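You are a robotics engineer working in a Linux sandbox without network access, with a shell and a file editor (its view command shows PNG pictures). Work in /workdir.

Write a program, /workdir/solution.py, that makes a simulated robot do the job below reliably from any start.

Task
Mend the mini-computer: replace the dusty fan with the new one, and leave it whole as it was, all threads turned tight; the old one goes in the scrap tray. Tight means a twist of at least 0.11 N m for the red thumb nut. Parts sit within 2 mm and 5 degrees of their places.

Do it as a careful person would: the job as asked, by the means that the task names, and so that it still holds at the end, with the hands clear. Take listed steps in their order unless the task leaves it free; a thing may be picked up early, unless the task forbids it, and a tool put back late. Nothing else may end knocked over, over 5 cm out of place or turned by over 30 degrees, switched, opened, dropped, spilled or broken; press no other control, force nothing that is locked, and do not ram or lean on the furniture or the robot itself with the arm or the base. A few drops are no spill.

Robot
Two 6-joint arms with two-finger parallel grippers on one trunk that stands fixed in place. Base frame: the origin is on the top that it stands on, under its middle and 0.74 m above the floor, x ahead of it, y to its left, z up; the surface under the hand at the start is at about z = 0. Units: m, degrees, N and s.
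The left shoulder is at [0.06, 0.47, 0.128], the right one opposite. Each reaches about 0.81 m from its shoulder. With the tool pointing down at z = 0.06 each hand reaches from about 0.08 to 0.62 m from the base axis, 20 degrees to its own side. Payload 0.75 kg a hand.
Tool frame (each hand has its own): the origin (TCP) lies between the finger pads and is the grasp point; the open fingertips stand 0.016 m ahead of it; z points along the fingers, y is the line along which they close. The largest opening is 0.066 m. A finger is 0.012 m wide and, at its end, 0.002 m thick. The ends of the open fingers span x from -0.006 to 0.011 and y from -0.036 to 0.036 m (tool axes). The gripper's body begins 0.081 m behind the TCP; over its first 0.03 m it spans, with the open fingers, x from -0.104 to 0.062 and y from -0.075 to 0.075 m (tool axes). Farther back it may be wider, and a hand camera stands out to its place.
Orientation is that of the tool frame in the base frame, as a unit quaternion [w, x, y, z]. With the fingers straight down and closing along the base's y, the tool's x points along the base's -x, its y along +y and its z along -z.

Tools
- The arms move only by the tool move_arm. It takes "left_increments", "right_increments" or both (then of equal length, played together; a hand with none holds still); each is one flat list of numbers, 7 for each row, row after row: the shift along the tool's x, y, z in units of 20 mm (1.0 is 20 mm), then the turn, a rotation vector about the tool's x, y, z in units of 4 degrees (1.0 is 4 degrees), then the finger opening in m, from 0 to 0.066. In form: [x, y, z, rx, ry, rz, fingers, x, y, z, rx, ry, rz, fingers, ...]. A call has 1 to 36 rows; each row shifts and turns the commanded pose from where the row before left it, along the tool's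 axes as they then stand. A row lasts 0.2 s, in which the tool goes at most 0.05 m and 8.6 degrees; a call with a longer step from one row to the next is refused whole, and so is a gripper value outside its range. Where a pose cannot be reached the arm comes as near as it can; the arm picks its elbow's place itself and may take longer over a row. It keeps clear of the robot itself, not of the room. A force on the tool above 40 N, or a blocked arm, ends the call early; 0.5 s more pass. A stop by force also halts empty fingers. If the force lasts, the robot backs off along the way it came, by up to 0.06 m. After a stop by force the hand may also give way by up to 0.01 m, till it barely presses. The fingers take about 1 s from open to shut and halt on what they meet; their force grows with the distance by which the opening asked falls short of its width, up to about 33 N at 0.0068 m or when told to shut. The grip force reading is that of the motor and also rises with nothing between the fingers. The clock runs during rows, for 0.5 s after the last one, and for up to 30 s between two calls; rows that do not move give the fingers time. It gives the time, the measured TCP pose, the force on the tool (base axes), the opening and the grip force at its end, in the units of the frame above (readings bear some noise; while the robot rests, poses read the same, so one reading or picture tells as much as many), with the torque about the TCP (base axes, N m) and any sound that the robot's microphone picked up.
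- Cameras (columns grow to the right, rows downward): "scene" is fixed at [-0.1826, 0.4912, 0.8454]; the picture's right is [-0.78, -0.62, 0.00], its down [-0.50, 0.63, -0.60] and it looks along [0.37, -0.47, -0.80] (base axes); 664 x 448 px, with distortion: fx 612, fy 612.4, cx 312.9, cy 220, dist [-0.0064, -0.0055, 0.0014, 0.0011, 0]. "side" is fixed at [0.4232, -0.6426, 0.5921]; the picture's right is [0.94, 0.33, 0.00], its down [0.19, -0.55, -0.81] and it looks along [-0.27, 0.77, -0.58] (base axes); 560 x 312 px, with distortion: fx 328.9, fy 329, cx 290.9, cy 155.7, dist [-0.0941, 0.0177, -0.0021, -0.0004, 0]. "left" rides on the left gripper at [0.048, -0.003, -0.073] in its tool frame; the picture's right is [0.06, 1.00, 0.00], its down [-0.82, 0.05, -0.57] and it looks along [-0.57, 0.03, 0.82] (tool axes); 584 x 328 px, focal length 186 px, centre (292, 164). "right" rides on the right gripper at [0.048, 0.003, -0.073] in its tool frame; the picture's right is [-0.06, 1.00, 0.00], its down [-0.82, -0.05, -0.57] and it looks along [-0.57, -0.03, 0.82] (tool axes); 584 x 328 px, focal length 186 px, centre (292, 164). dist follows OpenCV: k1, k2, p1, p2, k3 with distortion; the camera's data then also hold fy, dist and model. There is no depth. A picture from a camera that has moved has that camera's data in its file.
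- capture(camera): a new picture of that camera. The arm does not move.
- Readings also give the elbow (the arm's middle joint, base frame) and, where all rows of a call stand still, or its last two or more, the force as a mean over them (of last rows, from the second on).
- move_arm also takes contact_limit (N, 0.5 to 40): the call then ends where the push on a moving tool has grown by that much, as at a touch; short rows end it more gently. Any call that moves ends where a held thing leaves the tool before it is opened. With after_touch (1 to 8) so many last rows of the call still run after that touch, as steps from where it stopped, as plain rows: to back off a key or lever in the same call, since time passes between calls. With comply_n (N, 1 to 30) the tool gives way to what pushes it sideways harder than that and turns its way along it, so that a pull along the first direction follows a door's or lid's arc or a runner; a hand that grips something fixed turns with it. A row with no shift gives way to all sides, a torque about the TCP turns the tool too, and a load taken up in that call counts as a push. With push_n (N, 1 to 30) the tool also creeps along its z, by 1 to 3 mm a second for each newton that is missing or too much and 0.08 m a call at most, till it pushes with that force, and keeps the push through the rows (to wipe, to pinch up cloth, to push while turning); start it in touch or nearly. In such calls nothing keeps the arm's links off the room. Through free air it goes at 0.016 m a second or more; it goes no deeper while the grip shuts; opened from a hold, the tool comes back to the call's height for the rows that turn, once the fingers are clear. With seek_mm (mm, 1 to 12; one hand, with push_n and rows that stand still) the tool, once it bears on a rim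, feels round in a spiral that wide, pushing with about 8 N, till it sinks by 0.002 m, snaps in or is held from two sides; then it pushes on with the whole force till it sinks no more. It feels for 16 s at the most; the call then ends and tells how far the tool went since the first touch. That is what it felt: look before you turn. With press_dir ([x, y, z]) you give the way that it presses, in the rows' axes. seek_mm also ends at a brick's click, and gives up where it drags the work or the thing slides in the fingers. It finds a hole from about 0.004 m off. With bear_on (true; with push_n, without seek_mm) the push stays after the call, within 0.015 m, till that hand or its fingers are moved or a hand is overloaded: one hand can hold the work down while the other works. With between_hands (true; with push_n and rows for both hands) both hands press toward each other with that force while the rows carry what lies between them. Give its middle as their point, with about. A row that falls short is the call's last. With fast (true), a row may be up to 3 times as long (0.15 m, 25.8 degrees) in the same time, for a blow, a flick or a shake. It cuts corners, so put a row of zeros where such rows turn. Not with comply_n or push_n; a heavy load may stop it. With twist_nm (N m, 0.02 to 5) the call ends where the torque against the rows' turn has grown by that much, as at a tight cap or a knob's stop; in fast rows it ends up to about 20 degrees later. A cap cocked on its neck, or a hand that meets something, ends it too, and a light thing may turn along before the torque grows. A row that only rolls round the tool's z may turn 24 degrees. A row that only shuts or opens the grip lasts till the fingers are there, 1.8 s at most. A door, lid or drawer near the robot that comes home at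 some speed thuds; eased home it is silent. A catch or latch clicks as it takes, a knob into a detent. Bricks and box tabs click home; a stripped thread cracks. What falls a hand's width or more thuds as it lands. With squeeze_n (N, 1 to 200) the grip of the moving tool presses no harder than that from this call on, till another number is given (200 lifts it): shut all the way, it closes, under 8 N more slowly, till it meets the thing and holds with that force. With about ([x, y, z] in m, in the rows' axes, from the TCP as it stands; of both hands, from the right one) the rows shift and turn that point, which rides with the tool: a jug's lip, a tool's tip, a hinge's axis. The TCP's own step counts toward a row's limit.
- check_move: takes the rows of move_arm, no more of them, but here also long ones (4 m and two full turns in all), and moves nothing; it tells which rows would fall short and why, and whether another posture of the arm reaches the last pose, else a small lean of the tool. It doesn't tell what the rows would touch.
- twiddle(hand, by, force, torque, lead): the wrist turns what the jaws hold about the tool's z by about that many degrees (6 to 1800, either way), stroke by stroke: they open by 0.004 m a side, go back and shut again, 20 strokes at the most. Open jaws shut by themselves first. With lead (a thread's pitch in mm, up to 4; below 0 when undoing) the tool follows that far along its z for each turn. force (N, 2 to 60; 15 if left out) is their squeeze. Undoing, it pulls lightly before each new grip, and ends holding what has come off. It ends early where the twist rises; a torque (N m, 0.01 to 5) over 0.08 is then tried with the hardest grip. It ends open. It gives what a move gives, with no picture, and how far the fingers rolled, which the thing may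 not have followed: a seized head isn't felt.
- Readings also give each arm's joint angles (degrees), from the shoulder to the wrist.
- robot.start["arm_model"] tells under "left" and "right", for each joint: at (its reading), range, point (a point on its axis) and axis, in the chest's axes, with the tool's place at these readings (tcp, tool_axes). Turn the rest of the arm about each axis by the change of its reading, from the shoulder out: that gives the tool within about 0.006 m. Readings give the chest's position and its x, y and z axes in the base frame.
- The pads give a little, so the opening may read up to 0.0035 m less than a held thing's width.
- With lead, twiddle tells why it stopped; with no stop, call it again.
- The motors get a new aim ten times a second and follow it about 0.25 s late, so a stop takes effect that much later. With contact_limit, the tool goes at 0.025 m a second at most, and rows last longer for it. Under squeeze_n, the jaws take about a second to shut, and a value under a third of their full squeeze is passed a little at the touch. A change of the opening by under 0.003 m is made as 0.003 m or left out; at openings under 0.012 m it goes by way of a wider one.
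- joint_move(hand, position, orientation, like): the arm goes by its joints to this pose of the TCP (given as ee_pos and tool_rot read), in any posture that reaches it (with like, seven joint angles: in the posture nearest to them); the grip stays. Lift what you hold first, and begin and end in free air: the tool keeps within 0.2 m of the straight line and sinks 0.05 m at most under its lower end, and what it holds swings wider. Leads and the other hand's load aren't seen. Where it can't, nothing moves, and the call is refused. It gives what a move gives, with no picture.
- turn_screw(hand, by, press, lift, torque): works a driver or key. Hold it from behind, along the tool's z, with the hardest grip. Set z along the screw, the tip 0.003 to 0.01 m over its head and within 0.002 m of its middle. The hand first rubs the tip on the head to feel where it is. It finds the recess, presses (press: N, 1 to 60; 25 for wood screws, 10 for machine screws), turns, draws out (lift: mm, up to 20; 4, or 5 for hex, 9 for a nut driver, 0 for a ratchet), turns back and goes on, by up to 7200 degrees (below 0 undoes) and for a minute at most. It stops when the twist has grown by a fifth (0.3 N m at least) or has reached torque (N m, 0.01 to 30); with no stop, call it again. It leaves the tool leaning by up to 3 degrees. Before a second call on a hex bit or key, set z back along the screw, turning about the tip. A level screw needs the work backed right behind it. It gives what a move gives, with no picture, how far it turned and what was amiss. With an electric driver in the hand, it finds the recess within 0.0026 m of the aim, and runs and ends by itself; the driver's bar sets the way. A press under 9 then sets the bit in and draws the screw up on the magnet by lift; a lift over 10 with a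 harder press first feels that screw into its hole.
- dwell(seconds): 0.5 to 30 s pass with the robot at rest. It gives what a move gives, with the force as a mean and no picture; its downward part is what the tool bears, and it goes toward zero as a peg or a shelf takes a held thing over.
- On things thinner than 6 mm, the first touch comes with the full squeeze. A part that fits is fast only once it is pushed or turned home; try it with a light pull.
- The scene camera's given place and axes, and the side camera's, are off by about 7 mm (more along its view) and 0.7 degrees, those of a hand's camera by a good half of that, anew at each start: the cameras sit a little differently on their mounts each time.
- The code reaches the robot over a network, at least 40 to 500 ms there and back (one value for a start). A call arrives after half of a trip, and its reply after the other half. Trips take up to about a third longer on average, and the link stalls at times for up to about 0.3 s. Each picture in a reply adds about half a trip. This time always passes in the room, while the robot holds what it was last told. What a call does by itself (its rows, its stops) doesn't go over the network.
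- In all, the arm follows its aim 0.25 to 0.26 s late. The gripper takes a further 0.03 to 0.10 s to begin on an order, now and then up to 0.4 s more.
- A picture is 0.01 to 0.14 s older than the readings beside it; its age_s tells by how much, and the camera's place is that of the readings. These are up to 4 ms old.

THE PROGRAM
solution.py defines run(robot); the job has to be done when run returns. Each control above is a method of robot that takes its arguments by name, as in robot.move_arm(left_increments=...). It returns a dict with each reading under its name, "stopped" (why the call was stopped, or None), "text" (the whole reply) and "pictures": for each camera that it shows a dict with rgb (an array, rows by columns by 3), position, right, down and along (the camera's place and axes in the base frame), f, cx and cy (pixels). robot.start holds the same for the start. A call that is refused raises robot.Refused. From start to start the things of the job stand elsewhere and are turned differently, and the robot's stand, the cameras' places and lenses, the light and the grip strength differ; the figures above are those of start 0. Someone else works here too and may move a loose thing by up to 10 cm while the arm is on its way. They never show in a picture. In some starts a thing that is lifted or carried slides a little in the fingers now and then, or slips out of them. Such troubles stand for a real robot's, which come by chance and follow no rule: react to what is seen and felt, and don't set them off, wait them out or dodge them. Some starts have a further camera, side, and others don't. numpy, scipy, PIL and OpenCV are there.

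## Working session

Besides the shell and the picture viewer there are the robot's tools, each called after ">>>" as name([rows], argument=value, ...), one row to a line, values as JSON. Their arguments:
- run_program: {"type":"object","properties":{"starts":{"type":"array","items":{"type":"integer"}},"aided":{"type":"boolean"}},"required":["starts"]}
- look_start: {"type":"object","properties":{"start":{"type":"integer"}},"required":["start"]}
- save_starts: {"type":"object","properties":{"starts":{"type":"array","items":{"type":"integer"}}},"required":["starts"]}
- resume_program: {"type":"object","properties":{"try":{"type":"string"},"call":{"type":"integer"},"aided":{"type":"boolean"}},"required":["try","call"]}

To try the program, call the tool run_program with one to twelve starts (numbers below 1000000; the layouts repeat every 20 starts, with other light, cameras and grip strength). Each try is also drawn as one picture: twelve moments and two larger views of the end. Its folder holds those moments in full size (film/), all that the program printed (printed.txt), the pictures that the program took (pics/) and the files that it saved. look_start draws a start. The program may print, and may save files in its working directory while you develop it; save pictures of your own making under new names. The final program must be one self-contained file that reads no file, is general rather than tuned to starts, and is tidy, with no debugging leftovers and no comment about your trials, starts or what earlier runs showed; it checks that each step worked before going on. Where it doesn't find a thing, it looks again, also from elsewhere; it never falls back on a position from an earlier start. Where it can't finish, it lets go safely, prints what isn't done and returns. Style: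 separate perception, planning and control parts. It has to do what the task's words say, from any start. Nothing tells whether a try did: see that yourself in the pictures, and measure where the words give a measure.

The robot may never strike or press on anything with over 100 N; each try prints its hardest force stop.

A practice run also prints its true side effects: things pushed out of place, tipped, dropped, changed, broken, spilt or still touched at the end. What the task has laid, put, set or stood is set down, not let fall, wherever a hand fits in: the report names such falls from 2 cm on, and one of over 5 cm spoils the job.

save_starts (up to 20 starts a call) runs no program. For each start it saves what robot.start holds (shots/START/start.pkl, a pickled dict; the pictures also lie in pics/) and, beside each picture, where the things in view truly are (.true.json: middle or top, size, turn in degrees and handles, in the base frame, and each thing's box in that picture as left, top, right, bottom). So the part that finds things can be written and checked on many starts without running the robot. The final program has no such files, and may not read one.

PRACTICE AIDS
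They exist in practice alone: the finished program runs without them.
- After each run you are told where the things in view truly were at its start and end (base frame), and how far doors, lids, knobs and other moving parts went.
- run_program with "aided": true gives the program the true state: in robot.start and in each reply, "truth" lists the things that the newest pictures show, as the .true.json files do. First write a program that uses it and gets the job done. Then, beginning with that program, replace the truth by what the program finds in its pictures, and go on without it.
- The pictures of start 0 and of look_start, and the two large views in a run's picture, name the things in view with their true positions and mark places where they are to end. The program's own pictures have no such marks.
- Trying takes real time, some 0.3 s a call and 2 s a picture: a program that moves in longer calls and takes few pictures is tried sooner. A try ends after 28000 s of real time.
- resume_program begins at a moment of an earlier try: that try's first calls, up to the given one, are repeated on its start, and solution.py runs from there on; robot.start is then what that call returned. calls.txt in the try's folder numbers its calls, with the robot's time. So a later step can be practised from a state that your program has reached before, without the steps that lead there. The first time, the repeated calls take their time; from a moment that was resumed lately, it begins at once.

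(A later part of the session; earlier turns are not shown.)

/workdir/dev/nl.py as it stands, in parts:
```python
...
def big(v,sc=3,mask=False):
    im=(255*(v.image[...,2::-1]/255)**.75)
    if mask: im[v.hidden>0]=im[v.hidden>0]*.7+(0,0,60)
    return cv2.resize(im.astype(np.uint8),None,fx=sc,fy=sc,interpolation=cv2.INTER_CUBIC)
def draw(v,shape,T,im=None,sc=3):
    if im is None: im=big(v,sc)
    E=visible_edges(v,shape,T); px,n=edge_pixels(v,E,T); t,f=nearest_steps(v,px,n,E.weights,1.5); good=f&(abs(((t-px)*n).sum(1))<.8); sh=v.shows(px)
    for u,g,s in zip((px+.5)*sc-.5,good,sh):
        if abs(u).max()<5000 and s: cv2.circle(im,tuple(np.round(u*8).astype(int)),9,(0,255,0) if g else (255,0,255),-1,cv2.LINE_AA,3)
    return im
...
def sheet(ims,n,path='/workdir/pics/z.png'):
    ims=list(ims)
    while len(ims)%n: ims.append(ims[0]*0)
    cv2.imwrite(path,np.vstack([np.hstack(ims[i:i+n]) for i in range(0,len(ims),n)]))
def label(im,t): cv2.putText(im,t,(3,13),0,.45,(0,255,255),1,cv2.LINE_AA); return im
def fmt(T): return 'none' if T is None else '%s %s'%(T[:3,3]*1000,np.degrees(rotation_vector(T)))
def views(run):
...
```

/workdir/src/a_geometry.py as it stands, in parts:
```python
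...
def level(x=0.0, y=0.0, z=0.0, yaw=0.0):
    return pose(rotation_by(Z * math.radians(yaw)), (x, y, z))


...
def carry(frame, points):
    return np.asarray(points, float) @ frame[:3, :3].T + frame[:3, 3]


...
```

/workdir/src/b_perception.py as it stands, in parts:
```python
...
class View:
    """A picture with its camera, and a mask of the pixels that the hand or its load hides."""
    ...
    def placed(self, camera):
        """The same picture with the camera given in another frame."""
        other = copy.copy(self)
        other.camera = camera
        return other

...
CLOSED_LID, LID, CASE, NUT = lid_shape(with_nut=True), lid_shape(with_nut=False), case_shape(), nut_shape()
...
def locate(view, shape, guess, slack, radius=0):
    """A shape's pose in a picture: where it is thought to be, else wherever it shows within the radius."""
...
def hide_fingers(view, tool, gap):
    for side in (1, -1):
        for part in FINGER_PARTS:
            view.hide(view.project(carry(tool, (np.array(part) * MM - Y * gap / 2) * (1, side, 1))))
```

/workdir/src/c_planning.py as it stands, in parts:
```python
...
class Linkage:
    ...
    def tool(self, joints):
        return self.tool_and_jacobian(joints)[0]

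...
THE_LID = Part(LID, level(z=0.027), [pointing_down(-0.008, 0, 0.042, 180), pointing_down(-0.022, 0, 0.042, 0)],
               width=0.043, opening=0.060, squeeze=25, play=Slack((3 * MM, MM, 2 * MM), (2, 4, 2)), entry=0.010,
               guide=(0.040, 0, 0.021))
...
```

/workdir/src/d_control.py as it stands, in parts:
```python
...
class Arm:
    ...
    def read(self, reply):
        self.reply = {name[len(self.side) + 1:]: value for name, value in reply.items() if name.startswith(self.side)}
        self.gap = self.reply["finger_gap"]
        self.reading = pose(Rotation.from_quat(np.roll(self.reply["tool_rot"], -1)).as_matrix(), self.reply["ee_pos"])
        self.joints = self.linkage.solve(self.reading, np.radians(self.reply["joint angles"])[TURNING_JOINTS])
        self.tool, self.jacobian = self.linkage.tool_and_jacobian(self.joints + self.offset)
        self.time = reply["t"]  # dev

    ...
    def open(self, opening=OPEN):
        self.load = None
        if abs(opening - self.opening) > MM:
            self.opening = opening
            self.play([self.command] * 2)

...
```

```bash
cd /workdir && head -12 runs/025_start24/out.txt | cut -c1-150; awk '/=== fit_new_fan/{f=1} f' runs/025_start24/out.txt | grep -E "spot|see|SETB" | cut -c1-150; echo; awk '/=== put_nut_on/{f=1} f' runs/025_start33/out.txt | cut -c1-260 | head -48; grep "spot for" runs/025_start33/out.txt
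```

```text
2 2 === survey
3 5 l go 1 [323.99 417.19 200.  ] err [ 2.19 -0.71  1.9  -0.15 -0.33  0.24] fz [4.1]  cj [-0.1   0.16 -0.16 -0.02 -0.2   0.02]
4 9 r go 1 [ 323.97 -417.22  200.  ] err [ 2.47 -1.42 -0.   -0.09 -0.24 -0.1 ] fz [4.2]  cj [-0.4  -1.34  0.11 -0.24 -0.44 -0.38]
6 9 spot computer <163.6 36.7 37.5 y-74.1 t-0.7,0.1>
6 9 spot scrap tray <291.2 306.3 -9.6 y87.5 t0.0,-0.3>
6 9 spot new fan <200.6 -261.4 15.5 y37.8 t12.1,-12.6>
6 9 hand for lid [-22.58  32.68  34.92  22.59] [-22.58  32.68  34.92  22.59]
6 9 === lay_new_fan_ready
6 9 hand for new fan [-90.   6.] [34.92 33.68]
6 9 === take_nut_off
7 21 l go 1 [163.61  36.68 150.  ] err [-0.49  0.28  2.6   0.09 -0.07 -0.54] fz [-3.5]  cj [ 0.19 -0.11 -0.94  0.01  0.72 -0.41]
8 21 mount 0.94 <50.2 -4.5 -82.9 y86.1 t-2.3,-32.8>
153 278 see computer 0.93 164 <153.4 43.3 -0.7 y-76.7 t0.4,-0.1> v29
156 282 see computer 0.94 136 <152.7 42.5 -0.7 y-76.6 t0.2,0.1> v30
158 284 see computer 0.92 128 <153.1 42.2 -0.3 y-76.7 t0.0,-0.2> v31
162 292 see new fan 0.21 7 <195.1 -248.3 21.4 y57.2 t16.8,7.5> v32
162 292 SETBACK the new fan is not where it was
166 298 spot new fan <200.7 -261.5 15.3 y37.8 t11.6,-12.5>
168 304 see computer 0.94 147 <152.3 42.0 -0.1 y-76.6 t0.1,-0.0> v33
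170 307 see computer 0.93 138 <152.6 41.6 -0.1 y-76.7 t-0.0,0.2> v34
172 309 see computer 0.91 131 <153.0 41.9 0.1 y-76.7 t0.1,0.0> v35
175 315 see new fan 0.43 13 <193.8 -257.5 -0.5 y35.2 t11.3,-12.7> v36
175 315 SETBACK the new fan is not where it was
179 320 spot new fan <200.4 -261.4 15.8 y38.0 t12.7,-12.2>
181 326 see computer 0.90 145 <152.7 41.2 -0.3 y-76.6 t0.0,-0.3> v37
183 329 see computer 0.90 131 <152.7 41.5 -0.1 y-76.6 t0.1,0.0> v38
185 331 see computer 0.92 131 <152.7 41.6 -0.1 y-76.6 t-0.0,0.1> v39
188 338 see new fan 0.17 5 <194.2 -254.5 0.0 y37.5 t12.7,-12.3> v40
188 338 SETBACK the new fan is not where it was
192 343 spot new fan <200.5 -261.4 15.8 y37.9 t12.6,-12.3>
194 349 see computer 0.94 150 <152.5 41.1 0.3 y-76.6 t0.1,-0.3> v41
197 353 see computer 0.94 138 <152.0 41.3 -0.4 y-76.7 t-0.2,0.1> v42
199 355 see computer 0.92 130 <152.6 41.6 0.1 y-76.7 t0.0,0.1> v43
202 362 see new fan 0.33 10 <207.8 -251.5 0.8 y70.0 t12.5,-30.2> v44
202 362 SETBACK the new fan is not where it was
206 367 spot new fan <200.1 -261.6 16.4 y38.0 t12.7,-12.3>
208 373 see computer 0.95 142 <152.5 41.4 0.1 y-76.5 t0.1,-0.3> v45
213 381 see computer 0.97 142 <152.2 41.5 -0.2 y-76.6 t0.1,0.3> v46
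216 384 see computer 0.94 134 <152.9 41.3 0.1 y-76.6 t0.0,0.2> v47
219 390 see new fan 0.18 15 <192.5 -212.8 7.3 y82.5 t0.8,15.5> v48
219 390 SETBACK the new fan is not where it was

251 515 === put_nut_on
251 515 hand for thumb nut [ 32.43 -90.  ] [34.52 34.33]
252 521 r go 1 [ 323.95 -417.21  200.  ] err [-0.4   2.51 -5.04 -0.03  0.73 -0.05] fz [-5.8]  cj [ 0.54 -0.98 -1.24 -0.03  0.61  0.35]
252 521 detour <245.0 145.0 0.0 y0.0 t0.0,0.0>
253 524 l go 1 [245.  145.  135.5] err [ 2.74  0.56  3.56 -0.13 -0.51  0.26] fz [-2.5]  cj [ 0.19 -0.4  -0.6  -0.17 -0.05  0.38]
254 530 l go 1 [223.03 -15.27 135.5 ] err [ 0.06 -0.29  0.39 -0.13  0.    0.68] fz [-5.0]  cj [ 0.18 -0.44 -0.6  -0.13  0.18  0.84]
255 530 see lid 0.98 241 <244.6 26.7 27.3 y-84.9 t0.2,0.2> v51
256 533 l go 1 [248.47 -13.61 102.  ] err [ 1.48  0.17 -0.56 -0.02  0.14 -0.52] fz [4.2]  cj [-0.37 -0.31  0.05  0.18 -0.03  0.09]
257 533 see lid 0.98 271 <244.9 27.1 27.2 y-84.8 t0.1,0.1> v52
258 536 l go 1 [248.7  -12.97  90.5 ] err [-0.88 -0.55 -0.51 -0.23  0.4  -0.47] fz [4.7]  cj [-0.17 -0.68  0.78 -0.23 -0.83  0.1 ]
259 536 see lid 0.98 267 <244.7 26.7 27.2 y-84.9 t0.1,0.3> v53
261 540 l go 1 [250.05 -12.38 102.  ] err [ 0.52  0.51  1.69 -0.49  0.18  0.08] fz [-4.2]  cj [-0.16 -0.71 -0.84  0.19  0.34  0.22]
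262 547 l go 1 [ 29.66 155.29 121.81] err [-1.24 -2.51  0.78  0.44 -0.33  0.05] fz [0.5]  cj [ 0.55 -1.4  -0.17 -0.13 -0.11  0.75]
263 547 see thumb nut 1.00 88 <30.3 152.9 0.3 y5.8 t-0.0,-0.0> v54
264 552 l go 1 [ 30.26 152.92 102.  ] err [ 0.31  0.59 -2.27  0.19  0.05  0.9 ] fz [3.6]  cj [ 0.31 -0.12  0.08 -0.15 -0.37  0.87]
267 558 l go 3 [ 30.26 152.92  71.82] err [-0.11 -0.36  1.06  0.18 -0.18  0.18] fz [5.8, 2.3, 3.1]  cj [ 0.43 -0.05 -0.24  0.03 -0.23  0.72]
268 558 see thumb nut 0.98 86 <-27.7 97.7 0.3 y3.5 t-0.0,0.0> v55
268 558 SETBACK the thumb nut has moved
268 558 === setback268
270 562 l go 1 [ 30.44 153.35 130.  ] err [ 0.32 -0.5   1.04 -0.11  0.05 -0.22] fz [-6.9]  cj [ 0.31 -1.46 -0.99 -0.11  0.16  0.51]
270 562 hand for thumb nut [33.69  8.43] [33.34 34.17]
271 567 l go 1 [248.62 -13.5  135.5 ] err [ 1.6   2.84  2.47 -0.19 -0.12  0.55] fz [-4.6]  cj [-0.06 -0.57 -0.14 -0.01 -0.14  0.8 ]
272 567 see lid 0.99 286 <245.7 26.6 27.0 y-84.9 t-0.1,0.0> v56
273 571 l go 1 [249.31 -13.13 100.5 ] err [-0.25  1.28 -0.74 -0.25  0.76 -0.2 ] fz [4.0]  cj [-0.05 -0.7   0.33 -0.04 -0.31  0.52]
274 571 see lid 0.97 268 <245.6 26.8 27.2 y-84.9 t0.1,-0.0> v57
275 573 l go 1 [249.19 -13.18  90.5 ] err [ 0.63 -1.13  1.64 -0.31  0.65 -0.18] fz [3.2]  cj [-0.02 -0.58 -0.18  0.03 -0.04  0.41]
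276 573 see lid 0.98 266 <245.4 26.2 27.2 y-84.9 t-0.1,0.0> v58
277 576 l go 1 [248.57 -11.91 102.  ] err [ 1.12 -0.5   4.84 -0.93  0.09 -0.  ] fz [-3.7]  cj [ 0.   -0.68 -0.91  0.06  0.25  0.44]
277 576 detour <30.0 90.0 0.0 y0.0 t0.0,0.0>
278 579 l go 1 [ 30.    90.   121.83] err [ 1.1  -0.77  2.28 -0.51 -0.06  0.18] fz [0.0]  cj [ 0.28 -1.79 -0.2  -0.05 -0.2   0.61]
279 585 t: 584.7 | left hand out of reach, approached as far as the arm can: row 23 (row 23: the arm would meet the robot's body; short by 0.002 m and 6.0 degrees) | left joints allow a turn about the tool's z of: [0.0, -150.0]
280 586 SETBACK the left arm stopped short: out of reach
280 586 === setback280
282 589 l go 1 [ -6.2   93.84 130.  ] err [ 0.23  1.17 -0.26 -0.31  0.39 -0.48] fz [-6.3]  cj [ 0.04 -1.15 -0.91  0.05  0.24 -0.02]
282 589 hand for thumb nut [33.69  8.43] [33.29 34.17]
283 595 l go 1 [248.91 -13.5  135.5 ] err [ 1.3   0.76 -3.42  0.27  0.05 -0.25] fz [-5.9]  cj [-0.21 -0.37 -0.6   0.01  0.01  0.13]
284 595 see lid 0.99 288 <245.8 27.0 26.9 y-84.9 t-0.1,-0.2> v59
285 599 l go 1 [249.06 -12.75 100.5 ] err [1.64 0.69 0.35 0.64 0.38 0.16] fz [3.9]  cj [ 0.23 -0.49 -0.07 -0.33 -0.09  0.08]
286 599 see lid 0.98 271 <245.3 26.6 27.1 y-84.9 t0.1,0.2> v60
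287 601 l go 1 [249.2  -13.36  90.5 ] err [-0.05 -0.31  0.28  0.03  0.27 -0.05] fz [5.7]  cj [-0.28 -0.21 -0.39  0.25  0.21 -0.09]
288 601 see lid 0.99 269 <245.4 26.5 27.0 y-85.0 t0.1,0.0> v61
289 604 l go 1 [249.28 -13.22 102.  ] err [ 0.13 -0.01  4.54 -0.33 -0.11 -0.14] fz [-2.8]  cj [-0.21 -0.38 -1.18  0.14  0.57 -0.14]
289 604 detour <30.0 90.0 0.0 y0.0 t0.0,0.0>
290 607 l go 1 [ 30.    90.   121.83] err [ 1.61  0.18  1.35 -0.45 -0.06 -0.14] fz [-2.3]  cj [ 0.09 -2.2   0.21  0.04 -0.1  -0.17]
291 613 t: 613.0 | left hand out of reach, approached as far as the arm can: row 23 (row 23: the arm would meet the robot's body; short by 0.002 m and 7.0 degrees) | left joints allow a turn about the tool's z of: [0.0, -150.0]
292 614 SETBACK the left arm stopped short: out of reach
292 614 === setback292
293 615 hand for thumb nut [33.69  8.43] [33.27 34.17]
82 167 spot for thumb nut <30.0 150.0 0.0 y0.0 t0.0,0.0>
115 243 spot for lid <55.0 -170.0 0.0 y0.0 t0.0,0.0>
```

```bash
cd /workdir && cat > dev/t45.py <<'EOF'
exec(open('/workdir/dev/nl.py').read())
V=views('025_start24'); a=big(V[32],1); b=big(V[36],1)
print(fmt(V[32].tool))
V=views('025_start33'); c=big(V[54],1); d=big(V[55],1)
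e=cv2.resize(cv2.imread('/workdir/runs/025_start33/film/11_676s.png') if 0 else cv2.imread(sorted(glob.glob('/workdir/runs/025_start33/film/*'))[-2]),(584,328))
f=cv2.resize(cv2.imread(sorted(glob.glob('/workdir/runs/025_start20/film/*'))[-1]),(584,328))
sheet([a,b,c,d,e,f],2)
EOF
python3 dev/t45.py; grep -E " go |spot|detour|===" runs/025_start20/out.txt | awk '{print}' | cut -c1-70 | awk '$3=="spot"||$3=="==="||$3=="detour"' 
```

```text
[ 232.29 -210.24  133.89] [-53.04 154.57  11.04]
2 2 === survey
6 9 spot computer <164.0 7.5 26.6 y-30.9 t0.0,1.1>
6 9 spot scrap tray <279.3 318.6 -11.7 y76.5 t-2.0,-0.0>
6 9 spot new fan <371.9 -229.4 20.1 y20.1 t-7.0,15.6>
6 9 === lay_new_fan_ready
6 9 === take_nut_off
75 143 spot for thumb nut <295.0 115.0 0.0 y0.0 t0.0,0.0>
87 163 === take_lid_off
106 200 spot for lid <55.0 165.0 0.0 y0.0 t0.0,0.0>
123 227 === scrap_old_fan
162 294 === fit_new_fan
215 393 === put_lid_on
263 495 === put_nut_on
306 580 === tighten_nut
482 806 === withdraw
```

View /workdir/pics/z.png

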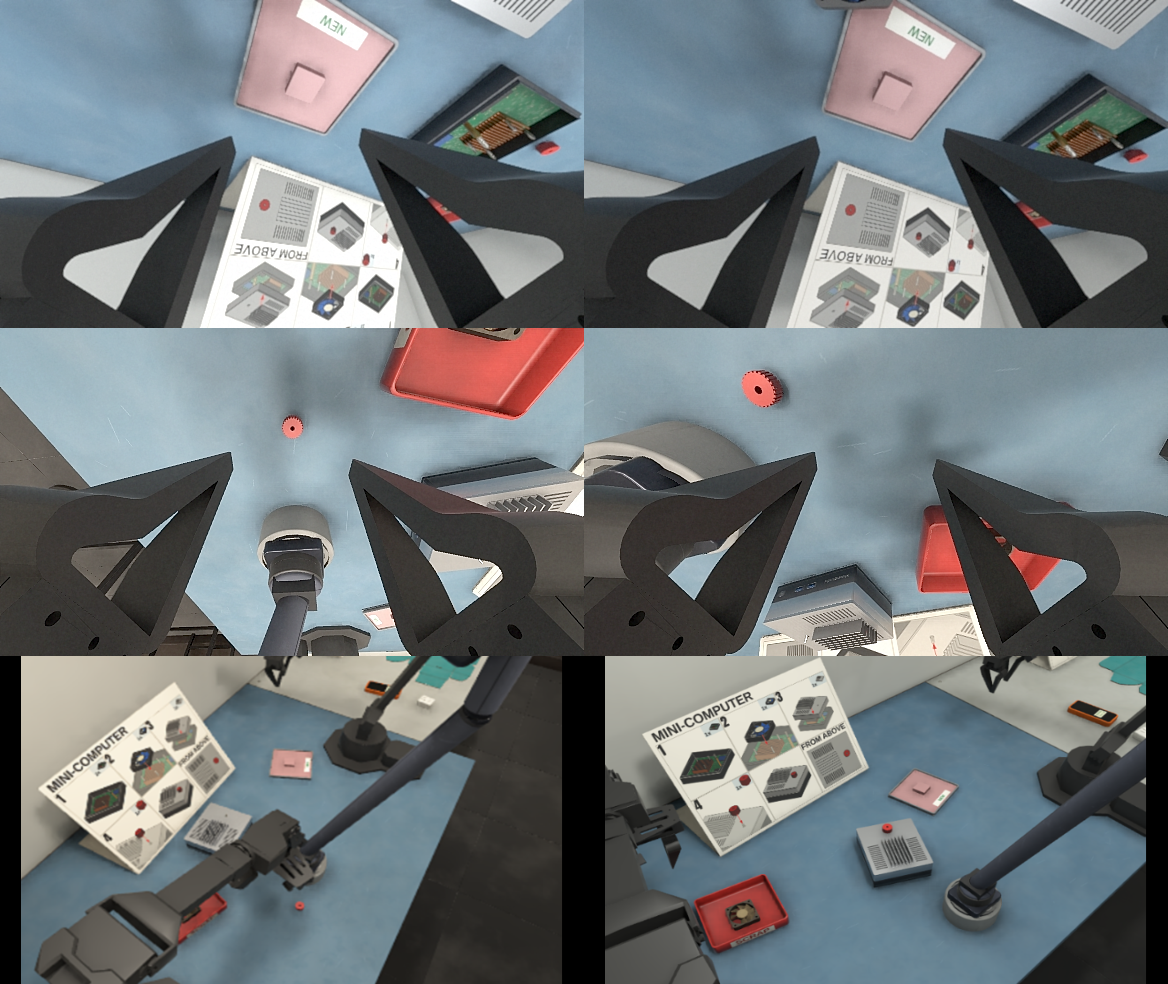

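```bash
cd /workdir && cat > dev/mv.py <<'EOF'
"""when did things move: mv.py run_start [names]"""
import pickle,sys,glob,numpy as np
for d in sorted(glob.glob('/workdir/runs/%s*'%sys.argv[1])):
    last={}
    for i,v in enumerate(pickle.load(open(d+'/views.pkl','rb'))):
        for t in v['truth']:
            n=t['name']
            if not any(k in n for k in sys.argv[2:]): continue
            p=np.array(t.get('centre',t.get('top')))
            if n in last and np.linalg.norm(p-last[n][0])>0.0025: print(d[-11:],n,'calls',last[n][1],'-',v['call'],(p-last[n][0]).round(3))
            last[n]=p,v['call']
EOF
python3 dev/mv.py 025 leaflet tray; python3 dev/mv.py 024 leaflet tray; python3 dev/mv.py 025_start20 computer | grep -v leaf;  python3 - <<'EOF'
import pickle
v=pickle.load(open('/workdir/runs/025_start20/views.pkl','rb'))
for t in v[1]['truth']: print(t)
EOF
```

```text
025_start20 mini-computer leaflet calls 180 - 182 [0.002 0.002 0.   ]
025_start20 mini-computer leaflet calls 182 - 193 [0.003 0.006 0.   ]
{'name': 'mini-computer', 'centre': [0.189, 0.007, 0.029], 'size': [0.13, 0.116, 0.058], 'yaw': -31.0, 'tilt': 0, 'foot_top_z': [0.0, 0.058]}
{'name': 'new fan', 'centre': [0.368, -0.213, 0.014], 'size': [0.05, 0.05, 0.012], 'yaw': -68.0, 'tilt': 18, 'foot_top_z': [0.0, 0.029]}
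{'name': 'finned lid', 'centre': [0.189, 0.007, 0.046], 'size': [0.13, 0.116, 0.037], 'yaw': -31.0, 'tilt': 0, 'foot_top_z': [0.027, 0.064]}
{'name': 'red thumb nut', 'centre': [0.223, -0.014, 0.058], 'size': [0.02, 0.02, 0.016], 'yaw': -31.0, 'tilt': 0, 'foot_top_z': [0.05, 0.066]}
{'name': 'scrap', 'top': [0.265, 0.32, 0.004], 'size': [0.134, 0.114], 'yaw': -103.0}
{'name': 'new parts tray', 'centre': [0.292, -0.18, 0.008], 'size': [0.12, 0.12, 0.016], 'yaw': -76.0, 'tilt': 0, 'foot_top_z': [0.0, 0.016]}
{'name': 'mini-computer leaflet', 'centre': [0.52, 0.062, 0.133], 'size': [0.42, 0.193, 0.265], 'yaw': -89.0, 'tilt': 0, 'foot_top_z': [0.0, 0.265]}
{'name': 'scrap tray', 'centre': [0.265, 0.32, 0.014], 'size': [0.14, 0.12, 0.028], 'yaw': -103.0, 'tilt': 0, 'foot_top_z': [0.0, 0.028]}
{'name': 'mended phone', 'centre': [0.218, -0.75, 0.008], 'size': [0.057, 0.12, 0.016], 'yaw': -84.0, 'tilt': 0, 'foot_top_z': [0.0, 0.016]}
```

```bash
cd /workdir && awk '$1>=174 && $1<=195' runs/025_start20/out.txt | cut -c1-170; cat > dev/t46.py <<'EOF'
exec(open('/workdir/dev/nl.py').read())
exec(open('/workdir/src/d_control.py').read()+open('/workdir/src/e_job.py').read())
import io
class U(pickle.Unpickler):
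    def persistent_load(s,k): return None if k=='robot' else globals()[k]
    def find_class(s,m,n): return globals()[n] if n in globals() and not m.startswith('numpy') else super().find_class(m,n)
def job_of(run,name): return U(open('/workdir/runs/%s/ck_%s.pkl'%(run,name),'rb')).load()[0]
if __name__=='__main__':
    ims=[]
    for run in ('025_start20','025_start33','025_start35','025_start28'):
        job=job_of(run,'fit_new_fan'); b=job.bench
        im=np.dstack([b.bare*120,b.bare*80,(b.from_tall<0)*200]).astype(np.uint8); im=cv2.resize(im,None,fx=3,fy=3,interpolation=0)
        px=lambda P:(np.round((np.array(P)[...,:2]-b.PLACES[0])/b.CELL*3+1).astype(np.int32))[...,::-1]
        V=views(run)
        for n,t in {**V[1].truth,**V[5].truth}.items():
            if 'centre' in t: cv2.polylines(im,[px(carry(level(*t['centre'],t['yaw']),np.array([[-1,-1,0],[-1,1,0],[1,1,0],[1,-1,0]])*t['size']/2))],True,(255,255,255),1)
        for v in V: 
            if v.tool[2,3]<.2: cv2.polylines(im,[px(carry(v.tool,np.array([[-.104,-.06,-.09],[-.104,.06,-.09],[.062,.06,-.09],[.062,-.06,-.09]])))],True,(0,200,0),1)
        ims.append(im[::-1,::-1])
    sheet(ims,2)
EOF
python3 dev/t46.py
```

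```text
175 320 r go 2 [185.69  13.48 102.  ] err [ 0.32 -2.55 -0.41  1.15 -0.28  0.06] fz [-7.1, -7.7]  cj [ 0.07 -2.45 -0.97 -0.16  0.27  0.08]
176 325 r go 1 [ 377.37 -226.91  139.23] err [-1.13 -0.11 -1.13 -0.26 -0.04  0.04] fz [-2.6]  cj [-0.07 -0.43 -0.63  0.    0.1   0.25]
177 325 see new fan 0.97 129 <374.7 -218.4 7.0 y22.4 t-4.7,17.0> v32
178 327 r go 1 [ 395.45 -212.62  102.  ] err [ 1.49 -1.84  0.06  0.14  0.48 -0.29] fz [-1.9]  cj [-0.54 -0.12 -1.29  0.32  0.15 -0.5 ]
179 329 r go 1 [ 395.45 -212.62   73.57] err [ 1.19  1.76  0.19  0.12 -0.25 -0.02] fz [6.6]  cj [-0.29  0.05 -0.28  0.32  0.08 -0.37]
180 329 see new fan 0.98 132 <374.9 -217.6 7.0 y22.5 t-4.6,17.0> v33
181 332 r go 1 [ 388.25 -214.     49.81] err [-0.58  0.41 -0.01 -0.54  0.41  0.01] fz [5.8]  cj [ 0.23 -0.18  0.01  0.16 -0.08 -0.09]
182 332 see new fan 0.99 134 <374.9 -217.5 7.2 y22.4 t-4.8,17.7> v34
188 343 r go 5 [ 381.06 -215.84   26.13] err [ 0.37 -0.78  0.89  0.23 -0.54  0.01] fz [3.6, -0.9, -0.3, 3.4, 1.6, -0.8]  cj [ 0.08 -0.44 -0.72  0.07  0.27  0.3 ]
190 346 shut 49.00 15.60 [ 380.38 -215.56   25.83]
191 349 r go 1 [ 380.38 -215.56   45.83] err [ 0.77  0.28  0.23 -0.09 -0.13 -0.03] fz [-7.0]  cj [-0.02 -2.37 -0.94  0.06  0.34  0.43]
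192 351 r go 1 [ 379.61 -215.84  102.88] err [ 1.35  0.52 -3.28 -0.15  0.37  0.55] fz [0.8]  cj [-0.06 -1.68 -0.42  0.19  0.12 -0.28]
193 351 held new fan 0.84 93 <-1.2 -0.0 19.4 y0.1 t-0.3,-0.7>
194 357 r go 1 [186.64  13.72 102.78] err [-1.12  0.51  1.48  0.04 -0.28  0.38] fz [-1.2]  cj [ 0.19 -0.16 -1.05 -0.08  0.44 -0.15]
195 359 r go 1 [186.64  13.72  89.38] err [-0.37 -0.93 -1.65 -0.18 -0.23  0.12] fz [4.9]  cj [ 0.06 -0.69  0.78  0.13 -0.78 -0.4 ]
```

View /workdir/pics/z.png

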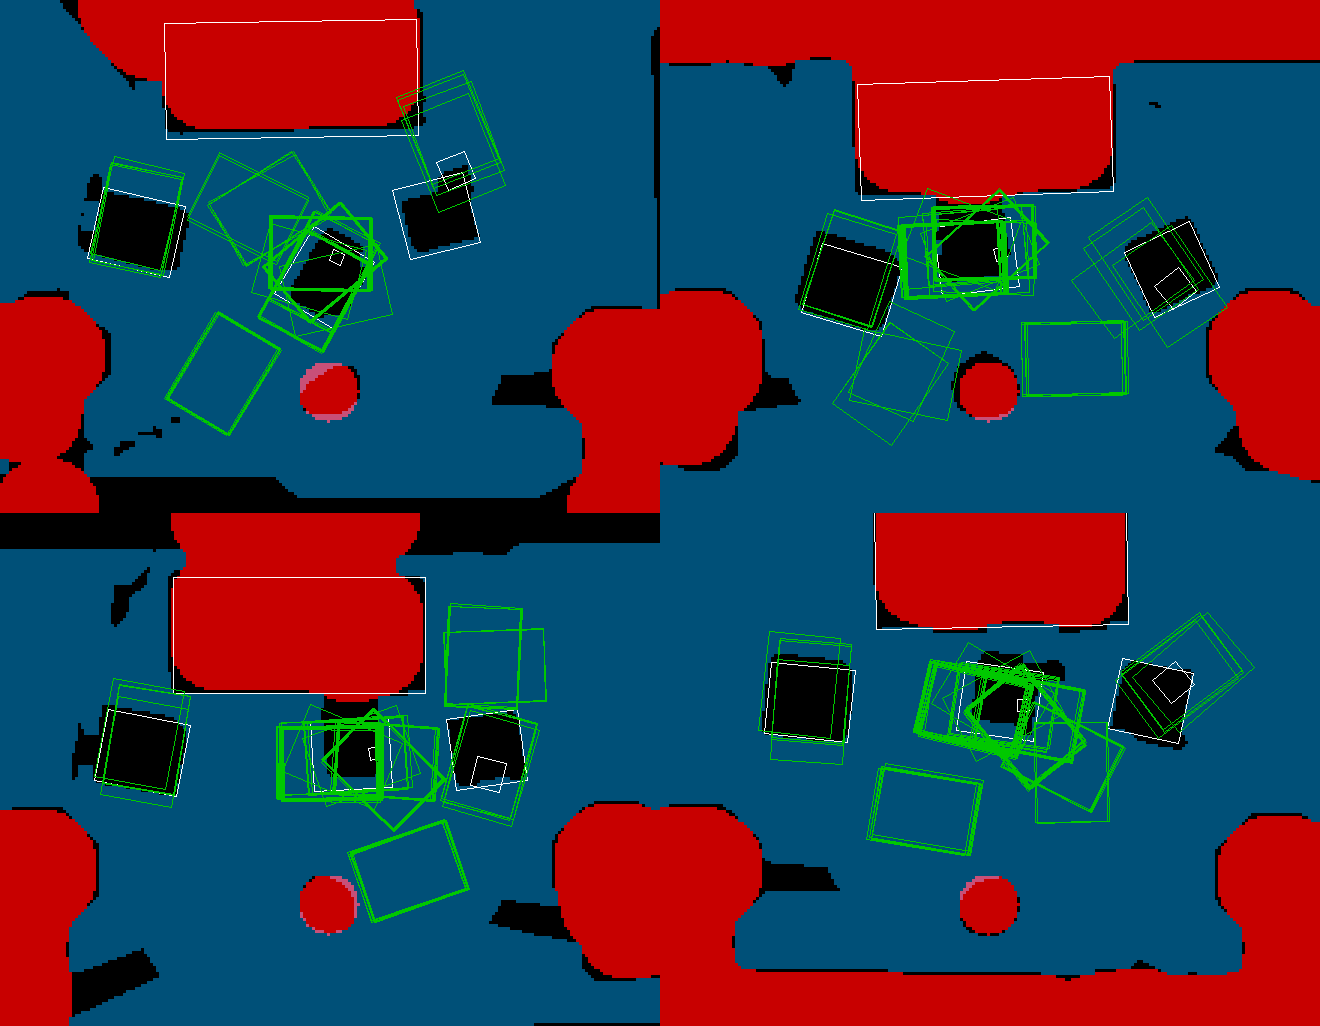

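```bash
cd /workdir && awk '$1>=216 && $1<=262' runs/025_start35/out.txt | cut -c1-140 | grep -v " sink "; awk '$1>=95 && $1<=115' runs/025_start25/out.txt | cut -c1-140;  cat > dev/t47.py <<'EOF'
exec(open('/workdir/dev/nl.py').read())
ims=[]
for run,calls in (('025_start35',(221,223,225,227)),('025_start25',(99,102))):
    P=pickle.load(open('/workdir/runs/%s/views.pkl'%run,'rb'))
    for d in P:
        if d['call'] in calls and d['load']:
            v=View(d['picture']); v.camera=d['camera']; hide_fingers(v,d['tool'],d['gap']); v=v.placed(d['mount'])
            r=locate(v,LID,d['load'][1],THE_LID.play); print(run,d['call'],r.share,r.count,fmt(r.frame))
            ims.append(label(draw(v,LID,d['load'][1],sc=1),'%s %d'%(run,d['call'])))
sheet(ims,2)
EOF
python3 dev/t47.py
```

```text
217 389 shut 41.60 22.40 [  61.81 -156.98   42.31]
218 392 r go 1 [  61.81 -156.98   62.31] err [-0.23 -1.41  0.02  0.23  0.04 -0.01] fz [-9.2]  cj [ 0.04 -2.46 -0.24 -0.03 -0.08 -0.27]
219 394 r go 1 [  62.03 -155.58  125.72] err [ 0.35  0.78  0.91 -0.07  0.01  0.  ] fz [-9.4]  cj [ 0.15 -2.34 -0.56 -0.02  0.18 -0.34]
220 394 held lid 1.00 89 <8.4 -0.1 42.3 y-179.9 t0.2,-0.1>
221 398 r go 1 [236.02 -27.29 125.63] err [-0.28  1.04  1.75  0.19 -0.18  0.01] fz [-5.4]  cj [ 0.04 -0.54 -0.8  -0.12  0.24 -0.22]
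222 400 r go 1 [236.02 -27.29 114.29] err [ 0.17  2.88  4.12  0.12 -0.09  0.18] fz [2.6]  cj [ 0.05 -0.63 -0.12  0.06 -0.07 -0.56]
223 400 held lid 0.36 38 <1.6 4.3 55.6 y-179.8 t0.2,1.1>
224 401 r go 1 [236.02 -27.29  99.29] err [-1.28  0.1  -0.94 -0.21  0.08 -0.02] fz [3.1]  cj [ 0.3  -0.42 -0.14 -0.02  0.04 -0.4 ]
225 401 held lid 0.40 35 <7.8 -0.6 42.1 y-177.7 t-1.9,-1.2>
226 403 r go 1 [236.02 -27.29  84.29] err [-0.06  0.06  0.81  0.05  0.03 -0.02] fz [2.0]  cj [ 0.29 -0.49 -0.2   0.03  0.12 -0.34]
227 403 held lid 1.00 103 <9.2 -0.0 48.1 y-179.9 t0.1,1.3>
227 403 r aim 0 miss [-0.09  0.32 -0.07] turn -0.03 cj [ 0.29 -0.49 -0.2   0.03  0.12 -0.34]
228 409 r aim 1 miss [-0.48  0.96 -0.22] turn -0.03 cj [ 0.32 -0.77 -0.19  0.15 -0.01 -0.34]
229 412 t: 411.5 | right joints allow a turn about the tool's z of: [190.0, -150.0] | stopped in row 6 (right hand): the held thing left the
230 412 SETBACK the right arm stopped short: stopped in row 6 (right hand): the held thing left the tool; the commanded pose is now the meas
230 412 === setback230
233 418 r go 1 [229.57 -27.45 130.  ] err [ 1.08 -0.37  1.66  0.1  -0.27 -0.67] fz [-6.4]  cj [ 0.24 -2.52 -0.83 -0.23  0.26  0.31]
233 418 hand for lid [22.5  34.36 34.41 27.39] [22.5  34.36 34.41 27.39]
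234 420 r go 1 [231.81 -29.89 154.  ] err [ 0.47 -3.04 -0.8   0.78  0.38  0.24] fz [-3.0]  cj [ 0.19 -0.38 -0.83 -0.13  0.41  0.07]
235 420 see lid 1.00 277 <236.3 -36.1 27.7 y-89.7 t-0.3,0.0> v51
237 424 r go 2 [236.36 -27.7  119.61] err [ 0.    0.5  -0.28  0.06  0.35  0.02] fz [5.3, 5.3]  cj [-0.08 -0.32  0.26 -0.12 -0.58  0.09]
238 424 see lid 1.00 256 <236.0 -35.9 27.5 y-89.7 t-0.2,0.2> v52
239 427 r go 1 [236.28 -27.67  94.46] err [ 0.13 -0.64  0.05 -0.31  0.25 -0.03] fz [4.7]  cj [-0.23 -0.18 -0.    0.11 -0.1  -0.32]
240 427 see lid 0.99 218 <236.3 -35.9 27.4 y-89.7 t-0.3,0.1> v53
242 431 r go 1 [236.39 -27.75  69.32] err [-0.45  0.61 -0.09  0.01 -0.07 -0.02] fz [4.5]  cj [-0.12 -0.12 -0.09 -0.18 -0.1   0.23]
244 434 shut 41.60 21.70 [236.43 -29.45  69.74]
245 436 r go 1 [236.43 -29.45  89.74] err [-0.04  0.    3.04  1.69 -0.76  0.11] fz [-4.6]  cj [ 0.09 -0.38 -0.97 -0.1   0.4   0.18]
246 438 r go 1 [236.47 -29.46 125.87] err [ 0.36 -0.9   1.2   0.57 -0.11 -0.12] fz [-8.5]  cj [ 0.11 -3.12 -0.25 -0.07 -0.3   0.21]
247 438 held lid 0.92 82 <5.9 -0.1 42.5 y179.9 t0.1,-0.4>
247 438 spot for lid <65.0 -160.0 0.0 y0.0 t0.0,0.0>
248 442 r go 1 [  62.96 -154.12  126.01] err [-0.53 -0.62 -5.62 -1.01 -0.08  0.2 ] fz [-0.6]  cj [ 0.27 -2.    0.05 -0.17 -0.12  0.19]
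249 445 r go 1 [  62.96 -154.12   87.49] err [ 0.17  0.95  0.34 -0.03  0.02 -0.46] fz [3.5]  cj [ 0.23  0.03 -0.21 -0.05  0.01  0.08]
250 445 held lid 1.00 89 <5.9 -0.0 42.6 y179.9 t0.2,-0.4>
251 448 r go 1 [  63.05 -154.06   52.51] err [ 0.07 -0.16 -0.46  0.06  0.1   0.17] fz [2.6]  cj [-0.2   0.03 -0.09  0.22 -0.15 -0.12]
258 458 r go 1 [  63.54 -155.85   72.04] err [ 0.31  1.19  1.14 -0.35 -0.   -0.46] fz [-7.5]  cj [ 0.05 -1.7  -0.86 -0.04  0.37  0.28]
259 458 see lid 1.00 188 <65.6 -162.8 0.1 y-70.9 t-0.3,-0.1> v56
259 458 hand for lid [-90.    33.53 -90.    21.46] [22.32 34.33 34.41 30.18]
260 461 r go 1 [  63.23 -157.04  102.  ] err [-0.38 -0.72 -0.07 -0.06 -0.12  0.19] fz [-7.2]  cj [ 0.37 -1.79 -0.75 -0.18  0.4   0.29]
261 464 r go 1 [236.01 -27.75 129.  ] err [-0.9   1.31  2.57  0.41  0.05  0.23] fz [-3.8]  cj [-0.12 -0.19 -0.98  0.02  0.44  0.1 ]
262 464 see computer 0.80 147 <236.0 -36.3 -0.0 y-89.6 t-0.0,-0.7> v57
95 177 shut 41.60 24.90 [196.31 -66.41  69.14]
97 182 r go 2 [196.31 -66.41  89.14] err [-0.14 -1.17 -2.19 -0.23  0.11  0.11] fz [-9.7, -2.0]  cj [ 0.02 -2.73  0.25  0.07  0.03 -0.42]
98 184 r go 1 [196.45 -65.24 125.67] err [0.68 1.69 1.22 0.04 0.08 0.06] fz [-10.1]  cj [-0.17 -2.47 -1.17  0.24  0.53 -0.56]
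99 184 held lid 1.00 78 <8.4 -0.1 42.5 y-179.7 t0.2,-0.3>
99 184 spot for lid <40.0 -170.0 0.0 y0.0 t0.0,0.0>
100 188 r go 1 [  36.52 -162.04  126.06] err [ 1.33  0.96 -0.85 -0.18 -0.16 -0.22] fz [-0.9]  cj [ 0.07 -2.13  0.05  0.08  0.1  -0.  ]
101 190 r go 1 [  36.52 -162.04   87.44] err [ 0.39 -0.78 -0.27 -0.08 -0.07  0.36] fz [4.0]  cj [-0.19 -0.44  0.18 -0.01  0.12 -0.35]
102 190 held lid 0.31 33 <-5.4 -8.3 58.5 y179.4 t-1.1,-0.5>
103 194 r go 1 [  36.52 -162.04   52.44] err [-0.28  0.12  0.19 -0.06 -0.21 -0.28] fz [3.0]  cj [-0.01 -0.4   0.08 -0.25  0.25  0.05]
104 195 sink [  37.73 -162.79   49.42] to 30.44 lean 0.00 [0.0, 0.8, 1.6]
105 196 sink [  38.31 -164.18   45.52] to 30.44 lean 0.00 [-0.4, -5.8, 3.9]
106 198 sink [  38.22 -164.2    45.21] to 30.44 lean 0.66 [1.5, -5.0, 11.0]
107 199 sink [  38.27 -164.08   45.01] to 30.44 lean 1.18 [0.7, -12.7, 19.1]
110 205 r go 1 [  37.38 -163.75   75.51] err [ 0.44 -2.85 -3.07 -0.74  0.04  0.33] fz [-7.6]  cj [-0.02 -1.87 -0.79  0.17  0.62 -0.42]
111 205 see lid 1.00 202 <40.6 -172.2 -1.4 y-66.1 t-0.2,-0.2> v19
111 205 === scrap_old_fan
111 205 hand for dusty fan [25.96 33.36] [ 32.37 -90.  ]
112 207 r go 1 [  36.94 -160.9   102.  ] err [ 0.58  0.09  0.85  0.26  0.16 -0.2 ] fz [-7.5]  cj [-0.21 -2.1  -0.7   0.24  0.49 -0.49]
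112 207 detour <90.0 -195.0 0.0 y0.0 t0.0,0.0>
113 210 r go 1 [  90. -195.  200.] err [ 0.84  2.39 -1.68 -0.36 -0.04 -0.1 ] fz [-7.8]  cj [-0.28 -1.37 -1.06  0.16  0.46 -0.45]
114 214 r go 1 [ 323.98 -417.2   200.  ] err [-1.1   0.29 -3.85 -0.04 -0.43 -0.14] fz [-4.1]  cj [-0.08  0.15 -0.9   0.03 -0.02 -0.  ]
115 219 l go 1 [198.61 -63.07 150.  ] err [-2.59  0.23  5.1  -0.64 -0.08  0.01] fz [-2.2]  cj [ 0.32 -1.05  0.38 -0.01 -0.37 -0.15]
025_start35 223 0.3584905660377358 38 [ 1.61  4.3  55.59] [-179.83   -0.35    1.75]
025_start35 225 0.40229885057471265 35 [ 7.84 -0.59 42.14] [178.05   3.48   1.8 ]
025_start35 227 1.0 103 [ 9.23 -0.03 48.11] [-179.89   -0.16    2.06]
025_start25 99 1.0 78 [ 8.43 -0.1  42.49] [-179.82   -0.48   -0.55]
025_start25 102 0.3055555555555556 33 [-5.41 -8.3  58.47] [178.94  -0.91   0.85]
```

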